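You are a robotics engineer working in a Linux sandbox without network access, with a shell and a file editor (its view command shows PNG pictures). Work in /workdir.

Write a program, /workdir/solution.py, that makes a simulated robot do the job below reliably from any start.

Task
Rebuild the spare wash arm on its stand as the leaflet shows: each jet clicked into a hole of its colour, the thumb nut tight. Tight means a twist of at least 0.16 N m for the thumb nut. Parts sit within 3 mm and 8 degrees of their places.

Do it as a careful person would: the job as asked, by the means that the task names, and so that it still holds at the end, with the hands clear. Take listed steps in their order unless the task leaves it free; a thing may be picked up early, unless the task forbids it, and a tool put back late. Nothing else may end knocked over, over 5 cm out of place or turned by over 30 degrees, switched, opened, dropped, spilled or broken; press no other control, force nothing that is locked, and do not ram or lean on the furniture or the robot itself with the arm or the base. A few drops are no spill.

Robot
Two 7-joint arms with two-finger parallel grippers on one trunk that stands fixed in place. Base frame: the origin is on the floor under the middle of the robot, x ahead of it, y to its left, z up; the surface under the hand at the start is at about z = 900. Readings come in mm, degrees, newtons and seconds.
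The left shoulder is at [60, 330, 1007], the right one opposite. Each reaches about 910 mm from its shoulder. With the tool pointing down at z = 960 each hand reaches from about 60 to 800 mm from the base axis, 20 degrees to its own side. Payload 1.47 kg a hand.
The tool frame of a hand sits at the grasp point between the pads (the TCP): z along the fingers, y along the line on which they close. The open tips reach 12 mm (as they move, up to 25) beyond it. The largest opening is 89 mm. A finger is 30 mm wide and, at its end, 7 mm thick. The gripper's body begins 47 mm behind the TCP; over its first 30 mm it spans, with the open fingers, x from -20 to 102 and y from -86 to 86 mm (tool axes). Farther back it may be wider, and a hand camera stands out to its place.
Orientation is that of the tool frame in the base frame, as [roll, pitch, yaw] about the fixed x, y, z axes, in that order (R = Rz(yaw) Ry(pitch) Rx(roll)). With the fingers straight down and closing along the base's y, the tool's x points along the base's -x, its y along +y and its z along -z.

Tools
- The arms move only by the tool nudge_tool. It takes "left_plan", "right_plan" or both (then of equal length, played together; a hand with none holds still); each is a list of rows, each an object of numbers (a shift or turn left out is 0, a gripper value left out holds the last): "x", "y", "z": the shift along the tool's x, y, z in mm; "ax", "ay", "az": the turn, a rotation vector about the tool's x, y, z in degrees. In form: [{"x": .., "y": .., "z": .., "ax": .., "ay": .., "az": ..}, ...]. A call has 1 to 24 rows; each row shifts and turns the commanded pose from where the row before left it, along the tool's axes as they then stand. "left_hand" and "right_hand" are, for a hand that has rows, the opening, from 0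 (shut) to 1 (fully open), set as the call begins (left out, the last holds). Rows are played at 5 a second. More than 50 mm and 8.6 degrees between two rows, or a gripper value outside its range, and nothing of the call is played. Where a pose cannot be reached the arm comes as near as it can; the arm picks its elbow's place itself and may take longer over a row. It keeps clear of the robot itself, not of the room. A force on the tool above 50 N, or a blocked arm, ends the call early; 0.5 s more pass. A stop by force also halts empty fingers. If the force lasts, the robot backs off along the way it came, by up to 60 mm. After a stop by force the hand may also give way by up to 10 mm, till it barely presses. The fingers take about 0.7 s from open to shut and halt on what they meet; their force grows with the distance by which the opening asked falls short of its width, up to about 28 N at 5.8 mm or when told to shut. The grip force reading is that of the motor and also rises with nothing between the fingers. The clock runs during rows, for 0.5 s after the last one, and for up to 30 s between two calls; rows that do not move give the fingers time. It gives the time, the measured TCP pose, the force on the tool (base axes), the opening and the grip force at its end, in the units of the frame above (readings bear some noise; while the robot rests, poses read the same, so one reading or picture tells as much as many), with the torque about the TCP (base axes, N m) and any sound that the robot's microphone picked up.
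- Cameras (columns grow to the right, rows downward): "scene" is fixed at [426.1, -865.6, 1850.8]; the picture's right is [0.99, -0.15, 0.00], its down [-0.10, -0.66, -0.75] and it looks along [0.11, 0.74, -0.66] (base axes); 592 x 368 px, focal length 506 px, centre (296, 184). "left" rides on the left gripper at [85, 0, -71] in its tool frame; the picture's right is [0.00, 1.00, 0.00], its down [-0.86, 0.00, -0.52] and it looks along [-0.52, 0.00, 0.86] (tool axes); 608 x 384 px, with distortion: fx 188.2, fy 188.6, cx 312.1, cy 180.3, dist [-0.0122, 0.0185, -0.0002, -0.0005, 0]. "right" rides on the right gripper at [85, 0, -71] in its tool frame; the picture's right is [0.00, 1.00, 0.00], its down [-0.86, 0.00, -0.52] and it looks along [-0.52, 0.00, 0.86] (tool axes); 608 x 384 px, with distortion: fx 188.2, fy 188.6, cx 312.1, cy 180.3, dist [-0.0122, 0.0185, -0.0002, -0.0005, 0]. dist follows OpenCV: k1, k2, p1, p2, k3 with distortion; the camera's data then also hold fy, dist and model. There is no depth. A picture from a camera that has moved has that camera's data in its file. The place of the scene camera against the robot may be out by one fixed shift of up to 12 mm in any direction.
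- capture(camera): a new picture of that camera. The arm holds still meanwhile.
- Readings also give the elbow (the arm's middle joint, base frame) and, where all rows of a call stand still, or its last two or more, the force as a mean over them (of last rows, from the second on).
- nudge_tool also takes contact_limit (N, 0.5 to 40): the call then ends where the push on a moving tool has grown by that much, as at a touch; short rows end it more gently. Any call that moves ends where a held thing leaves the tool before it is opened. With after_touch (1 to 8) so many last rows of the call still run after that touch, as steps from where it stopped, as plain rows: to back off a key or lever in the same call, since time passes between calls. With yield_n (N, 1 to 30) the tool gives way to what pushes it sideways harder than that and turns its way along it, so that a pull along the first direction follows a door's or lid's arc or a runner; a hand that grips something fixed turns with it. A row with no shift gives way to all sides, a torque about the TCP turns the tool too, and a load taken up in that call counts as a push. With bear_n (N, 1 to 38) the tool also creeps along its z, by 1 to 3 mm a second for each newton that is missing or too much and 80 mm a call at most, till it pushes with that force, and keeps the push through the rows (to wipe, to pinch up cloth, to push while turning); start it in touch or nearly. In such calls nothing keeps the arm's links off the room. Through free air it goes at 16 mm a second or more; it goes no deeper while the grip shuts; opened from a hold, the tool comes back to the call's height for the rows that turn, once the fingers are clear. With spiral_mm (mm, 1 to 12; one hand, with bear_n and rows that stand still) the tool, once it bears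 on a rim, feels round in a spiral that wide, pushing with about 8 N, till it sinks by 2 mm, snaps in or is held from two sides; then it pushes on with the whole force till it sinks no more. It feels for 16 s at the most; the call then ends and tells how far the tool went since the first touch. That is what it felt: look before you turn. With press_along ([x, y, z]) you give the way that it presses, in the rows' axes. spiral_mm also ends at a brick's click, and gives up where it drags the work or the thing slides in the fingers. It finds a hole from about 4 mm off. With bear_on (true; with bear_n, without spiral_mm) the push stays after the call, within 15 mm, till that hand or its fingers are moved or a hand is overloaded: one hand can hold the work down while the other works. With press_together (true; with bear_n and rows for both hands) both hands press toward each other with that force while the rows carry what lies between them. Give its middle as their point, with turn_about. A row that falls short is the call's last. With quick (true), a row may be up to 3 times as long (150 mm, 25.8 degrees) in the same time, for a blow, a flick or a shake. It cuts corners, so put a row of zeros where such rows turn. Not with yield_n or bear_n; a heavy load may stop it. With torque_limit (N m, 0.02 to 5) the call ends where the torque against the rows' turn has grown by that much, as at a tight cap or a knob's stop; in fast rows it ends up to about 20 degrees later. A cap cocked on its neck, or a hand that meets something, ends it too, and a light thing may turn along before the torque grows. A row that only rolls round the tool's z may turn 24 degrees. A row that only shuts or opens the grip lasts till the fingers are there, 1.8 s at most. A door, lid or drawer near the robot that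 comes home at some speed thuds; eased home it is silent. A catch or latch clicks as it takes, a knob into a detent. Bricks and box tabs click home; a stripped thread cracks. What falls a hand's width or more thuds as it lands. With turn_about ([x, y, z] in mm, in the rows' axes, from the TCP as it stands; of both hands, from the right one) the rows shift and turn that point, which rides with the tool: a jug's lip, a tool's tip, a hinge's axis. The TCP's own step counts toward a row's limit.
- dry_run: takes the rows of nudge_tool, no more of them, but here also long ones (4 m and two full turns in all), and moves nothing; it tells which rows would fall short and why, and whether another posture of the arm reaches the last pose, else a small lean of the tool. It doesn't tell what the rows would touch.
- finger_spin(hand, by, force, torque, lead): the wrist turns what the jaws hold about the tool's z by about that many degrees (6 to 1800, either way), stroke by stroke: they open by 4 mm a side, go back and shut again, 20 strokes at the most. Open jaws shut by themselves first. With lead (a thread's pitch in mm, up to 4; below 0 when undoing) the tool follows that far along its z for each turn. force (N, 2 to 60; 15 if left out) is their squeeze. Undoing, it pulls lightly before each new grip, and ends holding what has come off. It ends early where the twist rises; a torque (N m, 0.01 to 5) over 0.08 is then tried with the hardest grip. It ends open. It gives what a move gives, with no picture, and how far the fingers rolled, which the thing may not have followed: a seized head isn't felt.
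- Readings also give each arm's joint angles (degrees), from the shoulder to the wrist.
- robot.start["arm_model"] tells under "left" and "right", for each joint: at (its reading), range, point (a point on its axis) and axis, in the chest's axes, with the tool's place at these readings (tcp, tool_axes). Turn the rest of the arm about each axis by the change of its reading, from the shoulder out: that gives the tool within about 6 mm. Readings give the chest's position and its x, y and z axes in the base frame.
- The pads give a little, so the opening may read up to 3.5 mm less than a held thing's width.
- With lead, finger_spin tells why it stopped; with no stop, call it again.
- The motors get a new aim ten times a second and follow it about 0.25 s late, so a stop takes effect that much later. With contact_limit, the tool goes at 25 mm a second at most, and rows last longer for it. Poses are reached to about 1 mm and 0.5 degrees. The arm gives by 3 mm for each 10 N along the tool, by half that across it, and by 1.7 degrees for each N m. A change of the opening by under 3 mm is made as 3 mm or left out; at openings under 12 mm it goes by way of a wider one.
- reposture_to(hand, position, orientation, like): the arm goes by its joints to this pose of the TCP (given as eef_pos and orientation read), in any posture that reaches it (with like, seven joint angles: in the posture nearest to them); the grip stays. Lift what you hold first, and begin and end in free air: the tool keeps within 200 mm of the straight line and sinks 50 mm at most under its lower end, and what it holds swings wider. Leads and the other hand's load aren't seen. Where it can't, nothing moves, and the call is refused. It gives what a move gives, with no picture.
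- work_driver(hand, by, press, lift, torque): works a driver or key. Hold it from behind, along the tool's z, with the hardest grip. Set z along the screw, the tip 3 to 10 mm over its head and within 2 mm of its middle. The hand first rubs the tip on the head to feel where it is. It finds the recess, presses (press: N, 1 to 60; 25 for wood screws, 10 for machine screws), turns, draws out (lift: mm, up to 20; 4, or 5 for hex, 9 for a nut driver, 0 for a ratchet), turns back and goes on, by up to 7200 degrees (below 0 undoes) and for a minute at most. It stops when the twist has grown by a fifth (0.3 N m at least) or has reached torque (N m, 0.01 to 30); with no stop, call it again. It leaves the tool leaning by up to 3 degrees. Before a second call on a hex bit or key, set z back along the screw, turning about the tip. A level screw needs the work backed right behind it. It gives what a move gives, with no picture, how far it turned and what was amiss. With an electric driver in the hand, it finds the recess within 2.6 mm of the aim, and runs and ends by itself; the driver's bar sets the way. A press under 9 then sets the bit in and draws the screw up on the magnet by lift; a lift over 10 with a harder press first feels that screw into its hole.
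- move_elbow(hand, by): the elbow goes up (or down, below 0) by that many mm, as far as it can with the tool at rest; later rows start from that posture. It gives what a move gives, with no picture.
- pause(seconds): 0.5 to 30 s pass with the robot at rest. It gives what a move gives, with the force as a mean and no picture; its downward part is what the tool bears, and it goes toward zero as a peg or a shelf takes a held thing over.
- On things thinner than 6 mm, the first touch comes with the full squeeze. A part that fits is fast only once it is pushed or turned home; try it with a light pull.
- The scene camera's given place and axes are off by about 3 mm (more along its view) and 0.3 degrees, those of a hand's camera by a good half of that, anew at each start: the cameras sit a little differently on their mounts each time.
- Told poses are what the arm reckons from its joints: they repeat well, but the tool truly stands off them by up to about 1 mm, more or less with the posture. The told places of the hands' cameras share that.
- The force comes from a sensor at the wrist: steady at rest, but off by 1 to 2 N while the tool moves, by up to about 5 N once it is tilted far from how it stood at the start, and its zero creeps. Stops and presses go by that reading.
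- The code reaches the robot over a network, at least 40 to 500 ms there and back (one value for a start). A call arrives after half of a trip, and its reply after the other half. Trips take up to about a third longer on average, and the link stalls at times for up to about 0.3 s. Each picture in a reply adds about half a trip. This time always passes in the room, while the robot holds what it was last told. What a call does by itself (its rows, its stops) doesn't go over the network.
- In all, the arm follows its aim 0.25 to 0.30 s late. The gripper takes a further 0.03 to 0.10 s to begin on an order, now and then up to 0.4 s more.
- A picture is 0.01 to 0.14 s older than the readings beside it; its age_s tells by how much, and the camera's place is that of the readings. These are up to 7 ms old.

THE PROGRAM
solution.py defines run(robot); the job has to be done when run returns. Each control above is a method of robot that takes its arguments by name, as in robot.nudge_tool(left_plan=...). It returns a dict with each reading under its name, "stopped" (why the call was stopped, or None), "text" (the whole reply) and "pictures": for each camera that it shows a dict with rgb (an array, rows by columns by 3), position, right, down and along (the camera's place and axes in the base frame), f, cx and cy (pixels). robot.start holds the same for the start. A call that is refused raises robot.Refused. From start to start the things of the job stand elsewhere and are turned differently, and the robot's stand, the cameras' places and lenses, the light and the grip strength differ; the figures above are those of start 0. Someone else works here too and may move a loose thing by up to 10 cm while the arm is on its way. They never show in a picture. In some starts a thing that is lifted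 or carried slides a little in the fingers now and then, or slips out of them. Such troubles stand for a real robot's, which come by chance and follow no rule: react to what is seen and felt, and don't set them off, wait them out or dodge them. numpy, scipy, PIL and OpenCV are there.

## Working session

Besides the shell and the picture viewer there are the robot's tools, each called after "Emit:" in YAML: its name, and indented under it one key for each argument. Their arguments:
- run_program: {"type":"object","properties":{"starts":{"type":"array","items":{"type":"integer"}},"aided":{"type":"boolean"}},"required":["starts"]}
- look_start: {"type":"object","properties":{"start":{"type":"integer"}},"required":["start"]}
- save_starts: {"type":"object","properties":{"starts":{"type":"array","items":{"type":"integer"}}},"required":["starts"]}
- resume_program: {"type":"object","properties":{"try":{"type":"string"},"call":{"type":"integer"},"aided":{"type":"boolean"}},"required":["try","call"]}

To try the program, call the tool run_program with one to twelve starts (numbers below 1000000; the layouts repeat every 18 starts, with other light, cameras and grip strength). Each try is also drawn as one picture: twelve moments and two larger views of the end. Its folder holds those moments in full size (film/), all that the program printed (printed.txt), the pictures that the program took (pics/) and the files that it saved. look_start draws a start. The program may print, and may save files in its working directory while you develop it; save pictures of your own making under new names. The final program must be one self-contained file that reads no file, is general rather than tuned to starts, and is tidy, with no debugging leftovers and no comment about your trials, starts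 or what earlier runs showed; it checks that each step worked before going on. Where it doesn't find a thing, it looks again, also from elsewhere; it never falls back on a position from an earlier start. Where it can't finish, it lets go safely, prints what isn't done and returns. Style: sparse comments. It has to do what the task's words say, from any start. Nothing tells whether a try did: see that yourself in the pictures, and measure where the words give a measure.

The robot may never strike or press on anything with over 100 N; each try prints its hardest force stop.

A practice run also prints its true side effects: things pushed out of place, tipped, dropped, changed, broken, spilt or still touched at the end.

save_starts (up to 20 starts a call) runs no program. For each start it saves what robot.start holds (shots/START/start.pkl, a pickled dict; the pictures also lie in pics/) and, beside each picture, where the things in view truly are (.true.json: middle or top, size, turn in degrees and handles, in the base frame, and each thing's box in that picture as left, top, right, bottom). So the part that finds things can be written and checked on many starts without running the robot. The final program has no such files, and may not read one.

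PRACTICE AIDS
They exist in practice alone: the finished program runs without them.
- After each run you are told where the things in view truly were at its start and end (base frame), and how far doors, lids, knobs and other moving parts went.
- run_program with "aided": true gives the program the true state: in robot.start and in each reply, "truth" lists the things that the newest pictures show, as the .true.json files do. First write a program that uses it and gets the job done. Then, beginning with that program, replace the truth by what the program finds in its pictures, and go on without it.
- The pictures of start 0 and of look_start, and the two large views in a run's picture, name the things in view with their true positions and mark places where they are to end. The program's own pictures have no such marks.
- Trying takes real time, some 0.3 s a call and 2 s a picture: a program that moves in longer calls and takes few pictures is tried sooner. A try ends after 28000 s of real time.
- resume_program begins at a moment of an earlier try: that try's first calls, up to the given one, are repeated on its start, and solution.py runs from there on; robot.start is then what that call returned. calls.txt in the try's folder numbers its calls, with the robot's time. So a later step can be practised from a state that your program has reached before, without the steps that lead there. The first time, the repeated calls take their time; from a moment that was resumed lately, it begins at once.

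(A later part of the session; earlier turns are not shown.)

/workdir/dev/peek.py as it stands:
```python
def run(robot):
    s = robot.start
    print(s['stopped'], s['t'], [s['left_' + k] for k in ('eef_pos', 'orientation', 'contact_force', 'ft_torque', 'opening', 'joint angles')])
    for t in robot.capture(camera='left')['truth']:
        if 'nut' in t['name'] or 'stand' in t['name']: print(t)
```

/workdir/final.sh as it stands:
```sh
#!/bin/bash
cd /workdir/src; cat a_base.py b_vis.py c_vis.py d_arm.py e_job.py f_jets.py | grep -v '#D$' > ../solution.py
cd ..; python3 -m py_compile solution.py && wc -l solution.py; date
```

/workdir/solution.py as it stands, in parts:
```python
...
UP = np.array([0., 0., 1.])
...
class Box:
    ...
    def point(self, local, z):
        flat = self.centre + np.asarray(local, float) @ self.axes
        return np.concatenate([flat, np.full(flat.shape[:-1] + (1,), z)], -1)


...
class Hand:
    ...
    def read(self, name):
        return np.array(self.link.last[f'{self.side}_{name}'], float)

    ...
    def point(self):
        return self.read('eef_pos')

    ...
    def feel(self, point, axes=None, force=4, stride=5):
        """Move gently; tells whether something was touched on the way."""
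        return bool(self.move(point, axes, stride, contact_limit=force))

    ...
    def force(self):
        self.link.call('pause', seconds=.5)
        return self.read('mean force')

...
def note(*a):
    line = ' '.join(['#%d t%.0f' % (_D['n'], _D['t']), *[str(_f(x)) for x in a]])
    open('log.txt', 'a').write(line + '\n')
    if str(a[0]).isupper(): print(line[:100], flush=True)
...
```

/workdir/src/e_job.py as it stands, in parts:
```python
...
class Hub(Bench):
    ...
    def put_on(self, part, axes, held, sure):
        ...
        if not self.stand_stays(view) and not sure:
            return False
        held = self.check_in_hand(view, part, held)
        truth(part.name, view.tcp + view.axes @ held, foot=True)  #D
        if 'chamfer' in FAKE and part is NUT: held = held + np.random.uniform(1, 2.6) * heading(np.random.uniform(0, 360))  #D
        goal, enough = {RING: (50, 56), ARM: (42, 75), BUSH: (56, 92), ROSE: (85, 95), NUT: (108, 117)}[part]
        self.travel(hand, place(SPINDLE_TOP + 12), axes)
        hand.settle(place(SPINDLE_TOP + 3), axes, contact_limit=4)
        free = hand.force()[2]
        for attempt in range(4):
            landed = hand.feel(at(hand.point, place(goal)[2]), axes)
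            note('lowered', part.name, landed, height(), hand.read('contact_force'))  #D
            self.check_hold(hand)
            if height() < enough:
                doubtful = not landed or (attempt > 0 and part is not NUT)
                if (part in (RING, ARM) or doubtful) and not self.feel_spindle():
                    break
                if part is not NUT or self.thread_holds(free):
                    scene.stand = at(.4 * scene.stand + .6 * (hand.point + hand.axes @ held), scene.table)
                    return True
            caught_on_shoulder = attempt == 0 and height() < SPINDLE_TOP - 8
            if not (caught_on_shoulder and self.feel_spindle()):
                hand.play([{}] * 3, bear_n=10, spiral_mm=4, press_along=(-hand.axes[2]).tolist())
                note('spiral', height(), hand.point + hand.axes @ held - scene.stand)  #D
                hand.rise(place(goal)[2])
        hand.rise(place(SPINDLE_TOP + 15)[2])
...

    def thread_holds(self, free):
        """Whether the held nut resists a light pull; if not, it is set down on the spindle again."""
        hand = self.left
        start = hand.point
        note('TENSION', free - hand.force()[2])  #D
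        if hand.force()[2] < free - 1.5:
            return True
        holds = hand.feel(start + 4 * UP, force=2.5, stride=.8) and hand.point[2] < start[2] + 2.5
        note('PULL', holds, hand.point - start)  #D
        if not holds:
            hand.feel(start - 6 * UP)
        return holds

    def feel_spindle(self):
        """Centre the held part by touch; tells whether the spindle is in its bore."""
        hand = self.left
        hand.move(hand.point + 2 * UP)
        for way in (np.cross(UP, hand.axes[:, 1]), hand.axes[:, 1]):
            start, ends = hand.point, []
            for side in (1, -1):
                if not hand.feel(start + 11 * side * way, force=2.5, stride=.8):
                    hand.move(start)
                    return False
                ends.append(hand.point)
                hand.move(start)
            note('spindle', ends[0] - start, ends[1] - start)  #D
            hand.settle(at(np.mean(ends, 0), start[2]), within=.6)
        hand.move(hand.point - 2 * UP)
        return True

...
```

Emit:
run_program:
  starts: [281,10,0,4,6,9,11,15,17,3]
  aided: true

```text
start 281: the program ran to its end; ended at 442 s after 250 calls; force stops 0; side effects: none; picture: runs/061_start281/film.png
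truly, at the start (base frame, mm): spindle stand middle [569.0, 2.0, 959.0], turned -176.0 degrees; bearing ring middle [541.0, 186.0, 906.0], turned 47.0 degrees; spare wash arm middle [433.0, 150.0, 913.0], turned -93.0 degrees; hub bush middle [648.0, 316.0, 920.0], turned -79.0 degrees; rinse rose middle [633.0, 392.0, 911.0], turned -79.0 degrees; thumb nut middle [545.0, 377.0, 913.0], turned -79.0 degrees; spray jet middle [555.0, -298.0, 920.0], turned -92.0 degrees; spray jet middle [602.0, -244.0, 920.0], turned -92.0 degrees; spray jet middle [467.0, -247.0, 914.0], turned 173.0 degrees; spray jet middle [600.0, -300.0, 920.0], turned -92.0 degrees; spray jet middle [647.0, -245.0, 920.0], turned -92.0 degrees; spray jet middle [510.0, -296.0, 920.0], turned -92.0 degrees; spray jet middle [645.0, -301.0, 920.0], turned -92.0 degrees; spray jet middle [492.0, -127.0, 909.0], turned -163.0 degrees; jet tray middle [579.0, -271.0, 910.0], turned -92.0 degrees
truly, at the end (base frame, mm): spindle stand middle [569.0, 2.0, 959.0], turned -176.0 degrees; bearing ring middle [570.0, 2.0, 946.0], turned 32.0 degrees; spare wash arm middle [570.0, 2.0, 965.0], turned -78.0 degrees; rinse rose middle [569.0, 3.0, 997.0], turned -75.0 degrees; thumb nut middle [570.0, 2.0, 1014.0], turned -114.0 degrees; spray jet middle [555.0, -298.0, 920.0], turned -92.0 degrees; spray jet middle [602.0, -244.0, 920.0], turned -92.0 degrees; spray jet middle [467.0, -247.0, 914.0], turned 173.0 degrees; spray jet middle [600.0, -300.0, 920.0], turned -92.0 degrees; spray jet middle [647.0, -245.0, 920.0], turned -92.0 degrees; spray jet middle [510.0, -296.0, 920.0], turned -92.0 degrees; spray jet middle [645.0, -301.0, 920.0], turned -92.0 degrees; spray jet middle [492.0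, -127.0, 909.0], turned -163.0 degrees; hub parts tray middle [596.0, 346.0, 911.0], turned -79.0 degrees; jet tray middle [579.0, -271.0, 910.0], turned -92.0 degrees
#198 t318 TENSION -0.49
#200 t321 PULL True [0. 0. 0.]
#250 t442 END

start 10: the program ran to its end; ended at 517 s after 305 calls; force stops 0; side effects: none; picture: runs/061_start10/film.png
truly, at the start (base frame, mm): spindle stand middle [640.0, 80.0, 959.0], turned -90.0 degrees; bearing ring middle [624.0, 258.0, 906.0], turned 101.0 degrees; spare wash arm middle [478.0, 92.0, 913.0], turned -85.0 degrees; hub bush middle [659.0, 357.0, 920.0], turned -89.0 degrees; rinse rose middle [658.0, 435.0, 911.0], turned -89.0 degrees; thumb nut middle [568.0, 435.0, 913.0], turned -89.0 degrees; spray jet middle [619.0, -255.0, 920.0], turned -87.0 degrees; spray jet middle [627.0, -135.0, 909.0], turned 12.0 degrees; spray jet middle [574.0, -144.0, 909.0], turned 128.0 degrees; spray jet middle [664.0, -253.0, 920.0], turned -87.0 degrees; spray jet middle [706.0, -195.0, 920.0], turned -87.0 degrees; spray jet middle [574.0, -257.0, 920.0], turned -87.0 degrees; spray jet middle [709.0, -251.0, 920.0], turned -87.0 degrees; spray jet middle [519.0, -156.0, 909.0], turned -165.0 degrees; label drawer middle [351.0, 0.0, 771.0], slid to 0.0 (shut 0.0, open 240.0); jet tray middle [640.0, -226.0, 910.0], turned -87.0 degrees
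truly, at the end (base frame, mm): spindle stand middle [641.0, 80.0, 959.0], turned -90.0 degrees; spare wash arm middle [641.0, 81.0, 965.0], turned -68.0 degrees; rinse rose middle [641.0, 81.0, 997.0], turned -153.0 degrees; thumb nut middle [641.0, 81.0, 1014.0], turned -116.0 degrees; spray jet middle [619.0, -255.0, 920.0], turned -87.0 degrees; spray jet middle [627.0, -135.0, 909.0], turned 12.0 degrees; spray jet middle [574.0, -144.0, 909.0], turned 128.0 degrees; spray jet middle [664.0, -253.0, 920.0], turned -87.0 degrees; spray jet middle [706.0, -195.0, 920.0], turned -87.0 degrees; spray jet middle [574.0, -257.0, 920.0], turned -87.0 degrees; spray jet middle [709.0, -251.0, 920.0], turned -87.0 degrees; spray jet middle [519.0, -156.0, 909.0], turned -165.0 degrees; hub parts tray middle [613.0, 396.0, 911.0], turned -89.0 degrees
truly, parts that move: label drawer slides from 0 (shut) to 240 (open) mm: 0 at the start, 0 to 0 on the way, 0 at the end
#217 t306 TENSION -0.66
#219 t309 PULL True [0. 0. 0.]
#305 t517 END

start 0: the program ran to its end; ended at 429 s after 280 calls; force stops 0; side effects: none; picture: runs/061_start0/film.png
truly, at the start (base frame, mm): spindle stand middle [640.0, 106.0, 959.0], turned -87.0 degrees; bearing ring middle [589.0, 250.0, 906.0], turned 27.0 degrees; spare wash arm middle [495.0, 82.0, 913.0], turned -87.0 degrees; hub bush middle [675.0, 350.0, 920.0], turned -90.0 degrees; rinse rose middle [675.0, 428.0, 911.0], turned -90.0 degrees; thumb nut middle [585.0, 430.0, 913.0], turned -90.0 degrees; spray jet middle [607.0, -246.0, 920.0], turned -91.0 degrees; spray jet middle [585.0, -89.0, 909.0], turned -143.0 degrees; spray jet middle [593.0, -124.0, 909.0], turned 97.0 degrees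; spray jet middle [652.0, -247.0, 920.0], turned -91.0 degrees; spray jet middle [699.0, -192.0, 920.0], turned -91.0 degrees; spray jet middle [562.0, -245.0, 920.0], turned -91.0 degrees; spray jet middle [697.0, -248.0, 920.0], turned -91.0 degrees; spray jet middle [642.0, -136.0, 909.0], turned -28.0 degrees; jet tray middle [631.0, -218.0, 910.0], turned -91.0 degrees
truly, at the end (base frame, mm): spindle stand middle [641.0, 106.0, 959.0], turned -87.0 degrees; spare wash arm middle [641.0, 107.0, 965.0], turned -68.0 degrees; rinse rose middle [641.0, 106.0, 997.0], turned -151.0 degrees; thumb nut middle [641.0, 107.0, 1014.0], turned -119.0 degrees; spray jet middle [607.0, -246.0, 920.0], turned -91.0 degrees; spray jet middle [585.0, -89.0, 909.0], turned -143.0 degrees; spray jet middle [593.0, -124.0, 909.0], turned 97.0 degrees; spray jet middle [652.0, -247.0, 920.0], turned -91.0 degrees; spray jet middle [699.0, -192.0, 920.0], turned -91.0 degrees; spray jet middle [562.0, -245.0, 920.0], turned -91.0 degrees; spray jet middle [697.0, -248.0, 920.0], turned -91.0 degrees; spray jet middle [642.0, -136.0, 909.0], turned -28.0 degrees; hub parts tray middle [630.0, 390.0, 911.0], turned -90.0 degrees
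#214 t288 TENSION -1.21
#216 t290 PULL False [-0.8 -0.8 5.3]
#220 t311 TENSION -0.08
#222 t313 PULL True [ 0. -0.1 0. ]
#280 t429 END

start 4: the program ran to its end; ended at 594 s after 306 calls; force stops 0; side effects: none; picture: runs/061_start4/film.png
truly, at the start (base frame, mm): spindle stand middle [587.0, -13.0, 959.0], turned -87.0 degrees; bearing ring middle [535.0, 180.0, 906.0], turned -108.0 degrees; spare wash arm middle [425.0, 51.0, 913.0], turned -90.0 degrees; hub bush middle [626.0, 315.0, 920.0], turned -82.0 degrees; rinse rose middle [616.0, 392.0, 911.0], turned -82.0 degrees; thumb nut middle [527.0, 382.0, 913.0], turned -82.0 degrees; spray jet middle [581.0, -296.0, 921.0], turned -88.0 degrees; spray jet middle [642.0, -173.0, 909.0], turned 30.0 degrees; spray jet middle [486.0, -229.0, 912.0], turned -165.0 degrees; spray jet middle [626.0, -295.0, 921.0], turned -88.0 degrees; spray jet middle [669.0, -237.0, 921.0], turned -88.0 degrees; spray jet middle [536.0, -297.0, 921.0], turned -88.0 degrees; spray jet middle [671.0, -293.0, 921.0], turned -88.0 degrees; spray jet middle [531.0, -161.0, 909.0], turned -144.0 degrees; jet tray middle [602.0, -267.0, 910.0], turned -88.0 degrees; hub parts tray middle [576.0, 348.0, 911.0], turned -82.0 degrees
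truly, at the end (base frame, mm): spindle stand middle [587.0, -13.0, 959.0], turned -87.0 degrees; spare wash arm middle [587.0, -11.0, 965.0], turned -60.0 degrees; rinse rose middle [587.0, -12.0, 997.0], turned -77.0 degrees; thumb nut middle [587.0, -12.0, 1014.0], turned 128.0 degrees; spray jet middle [581.0, -296.0, 921.0], turned -88.0 degrees; spray jet middle [642.0, -173.0, 909.0], turned 30.0 degrees; spray jet middle [486.0, -229.0, 912.0], turned -165.0 degrees; spray jet middle [626.0, -295.0, 921.0], turned -88.0 degrees; spray jet middle [669.0, -237.0, 921.0], turned -88.0 degrees; spray jet middle [536.0, -297.0, 921.0], turned -88.0 degrees; spray jet middle [671.0, -293.0, 921.0], turned -88.0 degrees; spray jet middle [531.0, -161.0, 909.0], turned -144.0 degrees; hub parts tray middle [576.0, 348.0, 911.0], turned -82.0 degrees; jet tray middle [602.0, -267.0, 910.0], turned -88.0 degrees
#211 t343 TENSION -0.52
#213 t346 PULL False [-0.1 1.2 3.3]
#217 t356 TENSION -0.46
#219 t360 PULL True [-0.3 -0.1 2.3]
#306 t594 END

start 6: the program ran to its end; ended at 544 s after 294 calls; force stops 0; side effects: none; picture: runs/061_start6/film.png
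truly, at the start (base frame, mm): spindle stand middle [639.0, 51.0, 959.0], turned -94.0 degrees; bearing ring middle [578.0, 186.0, 906.0], turned 46.0 degrees; spare wash arm middle [486.0, 41.0, 913.0], turned -96.0 degrees; hub bush middle [666.0, 313.0, 920.0], turned -85.0 degrees; rinse rose middle [659.0, 390.0, 911.0], turned -85.0 degrees; thumb nut middle [569.0, 384.0, 913.0], turned -85.0 degrees; spray jet middle [605.0, -305.0, 920.0], turned -91.0 degrees; spray jet middle [567.0, -170.0, 909.0], turned 103.0 degrees; spray jet middle [673.0, -140.0, 909.0], turned 163.0 degrees; spray jet middle [650.0, -306.0, 920.0], turned -91.0 degrees; spray jet middle [696.0, -250.0, 920.0], turned -91.0 degrees; spray jet middle [560.0, -304.0, 920.0], turned -91.0 degrees; spray jet middle [695.0, -306.0, 920.0], turned -91.0 degrees; spray jet middle [638.0, -150.0, 909.0], turned 162.0 degrees; jet tray middle [628.0, -277.0, 910.0], turned -91.0 degrees; label drawer middle [351.0, -50.0, 771.0], slid to 0.0 (shut 0.0, open 240.0)
truly, at the end (base frame, mm): spindle stand middle [640.0, 51.0, 959.0], turned -94.0 degrees; spare wash arm middle [640.0, 51.0, 965.0], turned -59.0 degrees; rinse rose middle [640.0, 51.0, 997.0], turned -71.0 degrees; thumb nut middle [640.0, 52.0, 1014.0], turned -108.0 degrees; spray jet middle [605.0, -305.0, 920.0], turned -91.0 degrees; spray jet middle [567.0, -170.0, 909.0], turned 103.0 degrees; spray jet middle [673.0, -140.0, 909.0], turned 163.0 degrees; spray jet middle [650.0, -306.0, 920.0], turned -91.0 degrees; spray jet middle [696.0, -250.0, 920.0], turned -91.0 degrees; spray jet middle [560.0, -304.0, 920.0], turned -91.0 degrees; spray jet middle [695.0, -306.0, 920.0], turned -91.0 degrees; spray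 jet middle [638.0, -150.0, 909.0], turned 162.0 degrees; hub parts tray middle [618.0, 348.0, 911.0], turned -85.0 degrees; jet tray middle [628.0, -277.0, 910.0], turned -91.0 degrees
truly, parts that move: label drawer slides from 0 (shut) to 240 (open) mm: 0 at the start, 0 to 0 on the way, 0 at the end
#208 t317 TENSION -0.47
#210 t320 PULL False [0.4 0.3 3.6]
#214 t334 TENSION -0.93
#216 t337 PULL True [ 0.1 -0.1 0. ]
#294 t544 END

start 9: the program ran to its end; ended at 614 s after 374 calls; force stops 0; side effects: none; picture: runs/061_start9/film.png
truly, at the start (base frame, mm): spindle stand middle [647.0, 41.0, 959.0], turned -90.0 degrees; bearing ring middle [618.0, 190.0, 906.0], turned -152.0 degrees; spare wash arm middle [526.0, 168.0, 913.0], turned -90.0 degrees; hub bush middle [744.0, 295.0, 920.0], turned -95.0 degrees; rinse rose middle [751.0, 373.0, 911.0], turned -95.0 degrees; thumb nut middle [661.0, 382.0, 913.0], turned -95.0 degrees; spray jet middle [658.0, -298.0, 921.0], turned -90.0 degrees; spray jet middle [703.0, -242.0, 921.0], turned -90.0 degrees; spray jet middle [586.0, -187.0, 909.0], turned -62.0 degrees; spray jet middle [703.0, -298.0, 921.0], turned -90.0 degrees; spray jet middle [748.0, -242.0, 921.0], turned -90.0 degrees; spray jet middle [613.0, -298.0, 921.0], turned -90.0 degrees; spray jet middle [748.0, -298.0, 921.0], turned -90.0 degrees; spray jet middle [643.0, -188.0, 909.0], turned -32.0 degrees; label drawer middle [401.0, -50.0, 771.0], slid to 0.0 (shut 0.0, open 240.0)
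truly, at the end (base frame, mm): spindle stand middle [647.0, 41.0, 959.0], turned -90.0 degrees; spare wash arm middle [647.0, 41.0, 965.0], turned -65.0 degrees; rinse rose middle [647.0, 41.0, 997.0], turned -115.0 degrees; thumb nut middle [647.0, 42.0, 1014.0], turned 159.0 degrees; spray jet middle [658.0, -298.0, 921.0], turned -90.0 degrees; spray jet middle [703.0, -242.0, 921.0], turned -90.0 degrees; spray jet middle [586.0, -187.0, 909.0], turned -62.0 degrees; spray jet middle [703.0, -298.0, 921.0], turned -90.0 degrees; spray jet middle [748.0, -242.0, 921.0], turned -90.0 degrees; spray jet middle [613.0, -298.0, 921.0], turned -90.0 degrees; spray jet middle [748.0, -298.0, 921.0], turned -90.0 degrees; spray jet middle [643.0, -188.0, 909.0], turned -32.0 degrees
truly, parts that move: label drawer slides from 0 (shut) to 240 (open) mm: 0 at the start, 0 to 0 on the way, 0 at the end
Fetching the wash arm again, as a part slipped out of the fingers.
#108 t158 AGAIN wash arm
Fetching the wash arm again, as a part slipped out of the fingers.
#124 t179 AGAIN wash arm
#227 t316 AGAIN rinse rose
#279 t390 TENSION -0.73
#281 t392 PULL True [0. 0. 0.]
#374 t614 END

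start 11: the program ran to its end; ended at 538 s after 319 calls; force stops 0; side effects: none; picture: runs/061_start11/film.png
truly, at the start (base frame, mm): spindle stand middle [569.0, 2.0, 959.0], turned -176.0 degrees; bearing ring middle [541.0, 186.0, 906.0], turned 47.0 degrees; spare wash arm middle [433.0, 150.0, 913.0], turned -93.0 degrees; hub bush middle [648.0, 316.0, 920.0], turned -79.0 degrees; rinse rose middle [633.0, 392.0, 911.0], turned -79.0 degrees; thumb nut middle [545.0, 377.0, 913.0], turned -79.0 degrees; spray jet middle [555.0, -298.0, 920.0], turned -92.0 degrees; spray jet middle [602.0, -244.0, 920.0], turned -92.0 degrees; spray jet middle [467.0, -247.0, 914.0], turned 173.0 degrees; spray jet middle [600.0, -300.0, 920.0], turned -92.0 degrees; spray jet middle [647.0, -245.0, 920.0], turned -92.0 degrees; spray jet middle [510.0, -296.0, 920.0], turned -92.0 degrees; spray jet middle [645.0, -301.0, 920.0], turned -92.0 degrees; spray jet middle [492.0, -127.0, 909.0], turned -163.0 degrees; jet tray middle [579.0, -271.0, 910.0], turned -92.0 degrees
truly, at the end (base frame, mm): spindle stand middle [533.0, -34.0, 959.0], turned -177.0 degrees; bearing ring middle [534.0, -33.0, 946.0], turned 27.0 degrees; spare wash arm middle [534.0, -34.0, 965.0], turned -60.0 degrees; hub bush middle [534.0, -34.0, 974.0], turned -55.0 degrees; rinse rose middle [533.0, -34.0, 997.0], turned -169.0 degrees; thumb nut middle [533.0, -34.0, 1014.0], turned -123.0 degrees; spray jet middle [555.0, -298.0, 920.0], turned -92.0 degrees; spray jet middle [602.0, -244.0, 920.0], turned -92.0 degrees; spray jet middle [467.0, -247.0, 914.0], turned 173.0 degrees; spray jet middle [600.0, -300.0, 920.0], turned -92.0 degrees;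 spray jet middle [647.0, -245.0, 920.0], turned -92.0 degrees; spray jet middle [510.0, -296.0, 920.0], turned -92.0 degrees; spray jet middle [645.0, -301.0, 920.0], turned -92.0 degrees; spray jet middle [492.0, -127.0, 909.0], turned -163.0 degrees; hub parts tray middle [596.0, 346.0, 911.0], turned -79.0 degrees; jet tray middle [579.0, -271.0, 910.0], turned -92.0 degrees
#265 t411 TENSION -0.62
#267 t414 PULL True [0.1 0. 0. ]
#319 t538 END

start 15: the program ran to its end; ended at 514 s after 281 calls; force stops 0; side effects: none; picture: runs/061_start15/film.png
truly, at the start (base frame, mm): spindle stand middle [640.0, 119.0, 959.0], turned -3.0 degrees; bearing ring middle [605.0, 353.0, 910.0], turned -94.0 degrees; spare wash arm middle [474.0, 135.0, 913.0], turned -90.0 degrees; hub bush middle [695.0, 347.0, 920.0], turned -94.0 degrees; rinse rose middle [700.0, 425.0, 911.0], turned -94.0 degrees; thumb nut middle [610.0, 433.0, 913.0], turned -94.0 degrees; spray jet middle [608.0, -248.0, 920.0], turned -90.0 degrees; spray jet middle [616.0, -124.0, 909.0], turned -4.0 degrees; spray jet middle [572.0, -91.0, 909.0], turned 77.0 degrees; spray jet middle [653.0, -248.0, 920.0], turned -90.0 degrees; spray jet middle [698.0, -192.0, 920.0], turned -90.0 degrees; spray jet middle [563.0, -248.0, 920.0], turned -90.0 degrees; spray jet middle [698.0, -248.0, 920.0], turned -90.0 degrees; spray jet middle [523.0, -187.0, 909.0], turned -89.0 degrees; jet tray middle [630.0, -220.0, 910.0], turned -90.0 degrees
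truly, at the end (base frame, mm): spindle stand middle [640.0, 119.0, 959.0], turned -3.0 degrees; spare wash arm middle [639.0, 118.0, 965.0], turned -74.0 degrees; rinse rose middle [640.0, 118.0, 997.0], turned -59.0 degrees; thumb nut middle [639.0, 119.0, 1014.0], turned -120.0 degrees; spray jet middle [608.0, -248.0, 920.0], turned -90.0 degrees; spray jet middle [616.0, -124.0, 909.0], turned -4.0 degrees; spray jet middle [572.0, -91.0, 909.0], turned 77.0 degrees; spray jet middle [653.0, -248.0, 920.0], turned -90.0 degrees; spray jet middle [698.0, -192.0, 920.0], turned -90.0 degrees; spray jet middle [563.0, -248.0, 920.0], turned -90.0 degrees; spray jet middle [698.0, -248.0, 920.0], turned -90.0 degrees; spray jet middle [523.0, -187.0, 909.0], turned -89.0 degrees; hub parts tray middle [652.0, 390.0, 911.0], turned -94.0 degrees
#165 t288 AGAIN rinse rose
#222 t380 TENSION -0.19
#224 t383 PULL True [0. 0. 0.]
#281 t514 END

start 17: the program ran to its end; ended at 470 s after 293 calls; force stops 0; side effects: none; picture: runs/061_start17/film.png
truly, at the start (base frame, mm): spindle stand middle [590.0, 30.0, 959.0], turned -90.0 degrees; bearing ring middle [562.0, 156.0, 906.0], turned -58.0 degrees; spare wash arm middle [450.0, 32.0, 913.0], turned -85.0 degrees; hub bush middle [666.0, 273.0, 920.0], turned -98.0 degrees; rinse rose middle [678.0, 350.0, 911.0], turned -98.0 degrees; thumb nut middle [589.0, 365.0, 913.0], turned -98.0 degrees; spray jet middle [558.0, -298.0, 921.0], turned -90.0 degrees; spray jet middle [530.0, -149.0, 909.0], turned -170.0 degrees; spray jet middle [570.0, -175.0, 909.0], turned -86.0 degrees; spray jet middle [603.0, -298.0, 921.0], turned -90.0 degrees; spray jet middle [648.0, -242.0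, 921.0], turned -90.0 degrees; spray jet middle [513.0, -298.0, 921.0], turned -90.0 degrees; spray jet middle [648.0, -298.0, 921.0], turned -90.0 degrees; spray jet middle [489.0, -190.0, 909.0], turned 47.0 degrees; jet tray middle [580.0, -270.0, 910.0], turned -90.0 degrees
truly, at the end (base frame, mm): spindle stand middle [591.0, 35.0, 959.0], turned -92.0 degrees; spare wash arm middle [591.0, 36.0, 965.0], turned -77.0 degrees; rinse rose middle [591.0, 36.0, 997.0], turned -175.0 degrees; thumb nut middle [591.0, 36.0, 1014.0], turned -110.0 degrees; spray jet middle [558.0, -298.0, 921.0], turned -90.0 degrees; spray jet middle [530.0, -149.0, 909.0], turned -170.0 degrees; spray jet middle [570.0, -175.0, 909.0], turned -86.0 degrees; spray jet middle [603.0, -298.0, 921.0], turned -90.0 degrees; spray jet middle [648.0, -242.0, 921.0], turned -90.0 degrees; spray jet middle [513.0, -298.0, 921.0], turned -90.0 degrees; spray jet middle [648.0, -298.0, 921.0], turned -90.0 degrees; spray jet middle [489.0, -190.0, 909.0], turned 47.0 degrees; jet tray middle [580.0, -270.0, 910.0], turned -90.0 degrees; hub parts tray middle [628.0, 319.0, 911.0], turned -98.0 degrees
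#241 t353 TENSION -0.42
#243 t356 PULL True [0. 0. 0.]
#293 t470 END

start 3: the program ran to its end; ended at 611 s after 322 calls; force stops 0; side effects: none; picture: runs/061_start3/film.png
truly, at the start (base frame, mm): spindle stand middle [642.0, -30.0, 959.0], turned -93.0 degrees; bearing ring middle [613.0, 234.0, 910.0], turned -2.0 degrees; spare wash arm middle [484.0, -33.0, 913.0], turned -84.0 degrees; hub bush middle [678.0, 256.0, 920.0], turned -79.0 degrees; rinse rose middle [664.0, 333.0, 911.0], turned -79.0 degrees; thumb nut middle [575.0, 318.0, 913.0], turned -79.0 degrees; spray jet middle [608.0, -348.0, 920.0], turned -90.0 degrees; spray jet middle [660.0, -261.0, 916.0], turned -96.0 degrees; spray jet middle [630.0, -204.0, 909.0], turned -74.0 degrees; spray jet middle [653.0, -348.0, 920.0], turned -90.0 degrees; spray jet middle [698.0, -292.0, 920.0], turned -90.0 degrees; spray jet middle [563.0, -348.0, 920.0], turned -90.0 degrees; spray jet middle [698.0, -348.0, 920.0], turned -90.0 degrees; spray jet middle [509.0, -328.0, 909.0], turned -171.0 degrees; jet tray middle [630.0, -320.0, 910.0], turned -90.0 degrees; label drawer middle [351.0, -100.0, 771.0], slid to 0.0 (shut 0.0, open 240.0)
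truly, at the end (base frame, mm): spindle stand middle [643.0, -31.0, 959.0], turned -93.0 degrees; spare wash arm middle [643.0, -30.0, 965.0], turned -60.0 degrees; rinse rose middle [642.0, -30.0, 997.0], turned -81.0 degrees; thumb nut middle [643.0, -30.0, 1014.0], turned -105.0 degrees; spray jet middle [608.0, -348.0, 920.0], turned -90.0 degrees; spray jet middle [660.0, -261.0, 916.0], turned -96.0 degrees; spray jet middle [630.0, -204.0, 909.0], turned -74.0 degrees; spray jet middle [653.0, -348.0, 920.0], turned -90.0 degrees; spray jet middle [698.0, -292.0, 920.0], turned -90.0 degrees; spray jet middle [563.0, -348.0, 920.0], turned -90.0 degrees; spray jet middle [698.0, -348.0, 920.0], turned -90.0 degrees; spray jet middle [509.0, -328.0, 909.0], turned -171.0 degrees; jet tray middle [630.0, -320.0, 910.0], turned -90.0 degrees; hub parts tray middle [627.0, 287.0, 911.0], turned -79.0 degrees
truly, parts that move: label drawer slides from 0 (shut) to 240 (open) mm: 0 at the start, 0 to 0 on the way, 0 at the end
#211 t356 TENSION -0.76
#213 t359 PULL True [0.1 0. 0.1]
#322 t611 END
```

```bash
cd /workdir; for d in runs/061_*; do echo "== $d"; grep -h -A200 'in hand thumb nut' $d/log.txt | grep 'lowered thumb nut\|PULL\|spiral\|TENS\|stroke\|err' | head -10 | cut -c1-110 | awk '/stroke/{n++; if(n>1) next} {print}'; done; grep -h stroke runs/061_start4/log.txt | tail -3;  grep -h stroke runs/061_start6/log.txt | tail -2
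```

```text
== runs/061_start0
#204 t279    err thumb nut [0.8 0.4] dz -1.1 tilt 0
#213 t287 lowered thumb nut True 114.0 [ 0.6 2.1 -2.8]
#214 t288 TENSION -1.21
#216 t290 PULL False [-0.8 -0.8 5.3]
#218 t308 spiral 113.4 [ 1.1  1.2 113.4]
#219 t310 lowered thumb nut True 113.5 [ 3.5 -1.8 0. ]
#220 t311 TENSION -0.08
#222 t313 PULL True [ 0. -0.1 0. ]
#223 t315 stroke 161 161 None [ 0. -0. 0.] [-0.2 -2.6 -0.3]
== runs/061_start10
#205 t288    err thumb nut [0.7 0.2] dz -0.1 tilt 0
#214 t296 lowered thumb nut True 118.31 [ 0.3 0. -0.4]
#215 t304 spiral 113.52 [ 2.5  1.1 113.5]
#216 t305 lowered thumb nut True 113.52 [0.3 0.2 0.5]
#217 t306 TENSION -0.66
#219 t309 PULL True [0. 0. 0.]
#220 t312 stroke 112 112 None [-0. 0. 0.] [-9.6 1.9 -0.5]
== runs/061_start11
#255 t393    err thumb nut [-0.2 -1.5] dz 0.3 tilt 0
#262 t401 lowered thumb nut True 118.1 [0.1 0.2 0.3]
#263 t408 spiral 114.13 [ -1.4  0.8 114.1]
#264 t410 lowered thumb nut True 114.11 [0.3 0.1 1.2]
#265 t411 TENSION -0.62
#267 t414 PULL True [0.1 0. 0. ]
#268 t416 stroke 161 161 None [-0.  0.2 0. ] [-5.6 5.3 0.7]
== runs/061_start15
#210 t359    err thumb nut [-0.3 -0.5] dz 0.2 tilt 0
#219 t371 lowered thumb nut True 118.1 [-0.1 0.7 0.4]
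#220 t378 spiral 113.69 [ -0.2  1.8 113.7]
#221 t379 lowered thumb nut True 113.69 [-0.1 0.2 0.2]
#222 t380 TENSION -0.19
#224 t383 PULL True [0. 0. 0.]
#225 t386 stroke 161 161 None [-0.3 0.1 0. ] [-5.1 0.5 0.9]
== runs/061_start17
#234 t340    err thumb nut [-0.1 0. ] dz -0.1 tilt 0
#238 t345 lowered thumb nut True 119.02 [-0.4 -0.5 0. ]
#239 t351 spiral 113.69 [ 1.2  2.6 113.7]
#240 t352 lowered thumb nut True 113.7 [-0.1 -0.8 0.2]
#241 t353 TENSION -0.42
#243 t356 PULL True [0. 0. 0.]
#244 t359 stroke 161 161 None [ 0.2 -0.  0. ] [-2.9 -1.1 -0.5]
== runs/061_start281
#188 t307    err thumb nut [ 0.5 -0.8] dz -0.1 tilt 0
#197 t317 lowered thumb nut True 113.8 [ 0.9 -0.8 -0.1]
#198 t318 TENSION -0.49
#200 t321 PULL True [0. 0. 0.]
#201 t323 stroke 161 161 None [0.3 0.1 0. ] [-3.3 0. -0.3]
== runs/061_start3
#199 t335    err thumb nut [-0.1 -0.8] dz 0.1 tilt 0
#208 t346 lowered thumb nut True 119.7 [-0.1 -0.1 0.3]
#209 t354 spiral 114.4 [ 2.3 -0.9 114.4]
#210 t355 lowered thumb nut True 114.4 [ 0.6 -0.3 0.6]
#211 t356 TENSION -0.76
#213 t359 PULL True [0.1 0. 0.1]
#214 t362 stroke 64 64 None [0. 0.2 0. ] [-0.9 -0.2 0. ]
== runs/061_start4
#201 t331    err thumb nut [-0.2 -0.9] dz 1.1 tilt 0
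#210 t342 lowered thumb nut True 114.79 [-0.8 -2.1 -1.4]
#211 t343 TENSION -0.52
#213 t346 PULL False [-0.1 1.2 3.3]
#215 t354 spiral 114.27 [ -1.  -2.1 114.3]
#216 t355 lowered thumb nut True 114.07 [ 0.5 -0.1 0.7]
#217 t356 TENSION -0.46
#219 t360 PULL True [-0.3 -0.1 2.3]
#220 t363 stroke 112 112 None [-0. -0. 0.] [0.9 0.2 0.2]
== runs/061_start6
#202 t310    err thumb nut [ 0.6 -0.3] dz -0.1 tilt 0
#207 t316 lowered thumb nut True 115.46 [ 3.8 -2.6 -1.1]
#208 t317 TENSION -0.47
#210 t320 PULL False [0.4 0.3 3.6]
#212 t332 spiral 113.75 [ 1.2 -1.4 113.8]
#213 t333 lowered thumb nut True 113.76 [ 0.1 -0.6 0.7]
#214 t334 TENSION -0.93
#216 t337 PULL True [ 0.1 -0.1 0. ]
#217 t341 stroke 96 96 None [-0. -0.1 0. ] [-8.6 2. -0.4]
== runs/061_start9
#272 t378    err thumb nut [ 1.2 -0.5] dz 0.0 tilt 0
#276 t382 lowered thumb nut True 118.69 [-0.5 -0.4 0.8]
#277 t387 spiral 113.68 [ 3.1  1.6 113.7]
#278 t388 lowered thumb nut True 113.68 [-0.1 -0.5 0.7]
#279 t390 TENSION -0.73
#281 t392 PULL True [0. 0. 0.]
#282 t395 stroke 64 64 None [-0. -0. 0.] [-4.7 0.1 -0.2]
#278 t532 stroke 240 1920 None [-0.1 -0.1 0. ] [-3.3 1.  0. ]
#287 t557 stroke 240 2160 None [-0.1 -0.1 0. ] [-2.1 1.1 -0.6]
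#293 t573 stroke 92.06 2252.06 stopped in row 13 (left hand): the torque grew by the amount asked; the commanded pose is now the measured one [-0. -0. -0.2] [0.2 0.8 0.6]
#275 t508 stroke 200 2016 None [0.1 0.1 0. ] [-0.2 0.  0.1]
#283 t527 stroke 128.12 2144.12 stopped in row 18 (left hand): the torque grew by the amount asked; the commanded pose is now the measured one [ 0.1 0. -0.2] [ 0.6 -1.2 -0.3]
```

```bash
cd /workdir; cp dev/peek.py solution.py
```

```text
(no output)
```

Emit:
resume_program:
  try: "060_start10"
  call: 225
  aided: true

```text
start 10: the program ran to its end; ended at 309 s after 1 calls; force stops 0; side effects: wa nut is still touched; picture: runs/062_start10/film.png
truly, at the start (base frame, mm): spindle stand middle [640.0, 80.0, 959.0], turned -90.0 degrees; bearing ring middle [624.0, 258.0, 906.0], turned 101.0 degrees; spare wash arm middle [478.0, 92.0, 913.0], turned -85.0 degrees; hub bush middle [659.0, 357.0, 920.0], turned -89.0 degrees; rinse rose middle [658.0, 435.0, 911.0], turned -89.0 degrees; thumb nut middle [568.0, 435.0, 913.0], turned -89.0 degrees; spray jet middle [619.0, -255.0, 920.0], turned -87.0 degrees; spray jet middle [627.0, -135.0, 909.0], turned 12.0 degrees; spray jet middle [574.0, -144.0, 909.0], turned 128.0 degrees; spray jet middle [664.0, -253.0, 920.0], turned -87.0 degrees; spray jet middle [706.0, -195.0, 920.0], turned -87.0 degrees; spray jet middle [574.0, -257.0, 920.0], turned -87.0 degrees; spray jet middle [709.0, -251.0, 920.0], turned -87.0 degrees; spray jet middle [519.0, -156.0, 909.0], turned -165.0 degrees; label drawer middle [351.0, 0.0, 771.0], slid to 0.0 (shut 0.0, open 240.0); jet tray middle [640.0, -226.0, 910.0], turned -87.0 degrees
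truly, at the end (base frame, mm): spindle stand middle [640.0, 80.0, 959.0], turned -90.0 degrees; spare wash arm middle [639.0, 81.0, 965.0], turned -68.0 degrees; rinse rose middle [640.0, 81.0, 997.0], turned -153.0 degrees; thumb nut middle [639.0, 80.0, 1030.0], turned -124.0 degrees; spray jet middle [619.0, -255.0, 920.0], turned -87.0 degrees; spray jet middle [627.0, -135.0, 909.0], turned 12.0 degrees; spray jet middle [574.0, -144.0, 909.0], turned 128.0 degrees; spray jet middle [664.0, -253.0, 920.0], turned -87.0 degrees; spray jet middle [706.0, -195.0, 920.0], turned -87.0 degrees; spray jet middle [574.0, -257.0, 920.0], turned -87.0 degrees; spray jet middle [709.0, -251.0, 920.0], turned -87.0 degrees; spray jet middle [519.0, -156.0, 909.0], turned -165.0 degrees; wash arm leaflet middle [896.0, 261.0, 1033.0], turned -106.0 degrees; jet tray middle [640.0, -226.0, 910.0], turned -87.0 degrees; hub parts tray middle [613.0, 396.0, 911.0], turned -89.0 degrees; label drawer middle [351.0, 0.0, 771.0], slid to 0.0 (shut 0.0, open 240.0)
truly, parts that move: label drawer slides from 0 (shut) to 240 (open) mm: 0 at the start, 0 to 0 on the way, 0 at the end
None 309.0 [[641.1, 79.1, 1052.4], [179.7, -10.2, -23.0], [0.0, -0.2, -0.4], [0.03, 0.0, 0.0], 33.2, [15.1, 23.7, 11.0, 75.0, -4.7, 71.6, 2.9]]
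{'name': 'spindle stand', 'centre': [640.0, 80.0, 959.0], 'size': [138.0, 139.0, 119.0], 'yaw': -90.0, 'tilt': 0, 'foot_top_z': [900.0, 1019.0]}
{'name': 'thumb nut', 'centre': [639.0, 80.0, 1030.0], 'size': [34.0, 34.0, 18.0], 'yaw': -124.0, 'tilt': 0, 'foot_top_z': [1021.0, 1039.0]}
```

```bash
cd /workdir; python3 - <<'E'
p='src/e_job.py'; s=open(p).read()
s=s.replace("""        free = hand.force()[2]
        for attempt in range(4):
""","""        for attempt in range(4):
""")
s=s.replace("self.thread_holds(free):","self.thread_holds():")
old=s[s.index("    def thread_holds(self, free):"):s.index("    def feel_spindle(self):")]
new='''    def thread_holds(self):
        """Whether the held nut resists a light pull; if not, it is set down on the spindle again."""
        hand = self.left
        start = hand.point
        holds = hand.feel(start + 4 * UP, force=2.5, stride=.8) and hand.point[2] < start[2] + 1.2
        note('PULL', holds, hand.point - start)  #D
        if not holds:
            hand.feel(start - 6 * UP)
        return holds

'''
s=s.replace(old,new)
open(p,'w').write(s)
E
./final.sh; python3 dev/lint.py; cp solution.py final_v6.py; diff final_v5.py final_v6.py
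```

```text
2133 solution.py
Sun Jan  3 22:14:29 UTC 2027
attrs never read set()
1456,1457c1456,1458
<                 scene.stand = at(.4 * scene.stand + .6 * (hand.point + hand.axes @ held), scene.table)
<                 return True
---
>                 if part is not NUT or self.thread_holds():
>                     scene.stand = at(.4 * scene.stand + .6 * (hand.point + hand.axes @ held), scene.table)
>                     return True
1463a1465,1473
> 
>     def thread_holds(self):
>         """Whether the held nut resists a light pull; if not, it is set down on the spindle again."""
>         hand = self.left
>         start = hand.point
>         holds = hand.feel(start + 4 * UP, force=2.5, stride=.8) and hand.point[2] < start[2] + 1.2
>         if not holds:
>             hand.feel(start - 6 * UP)
>         return holds
```

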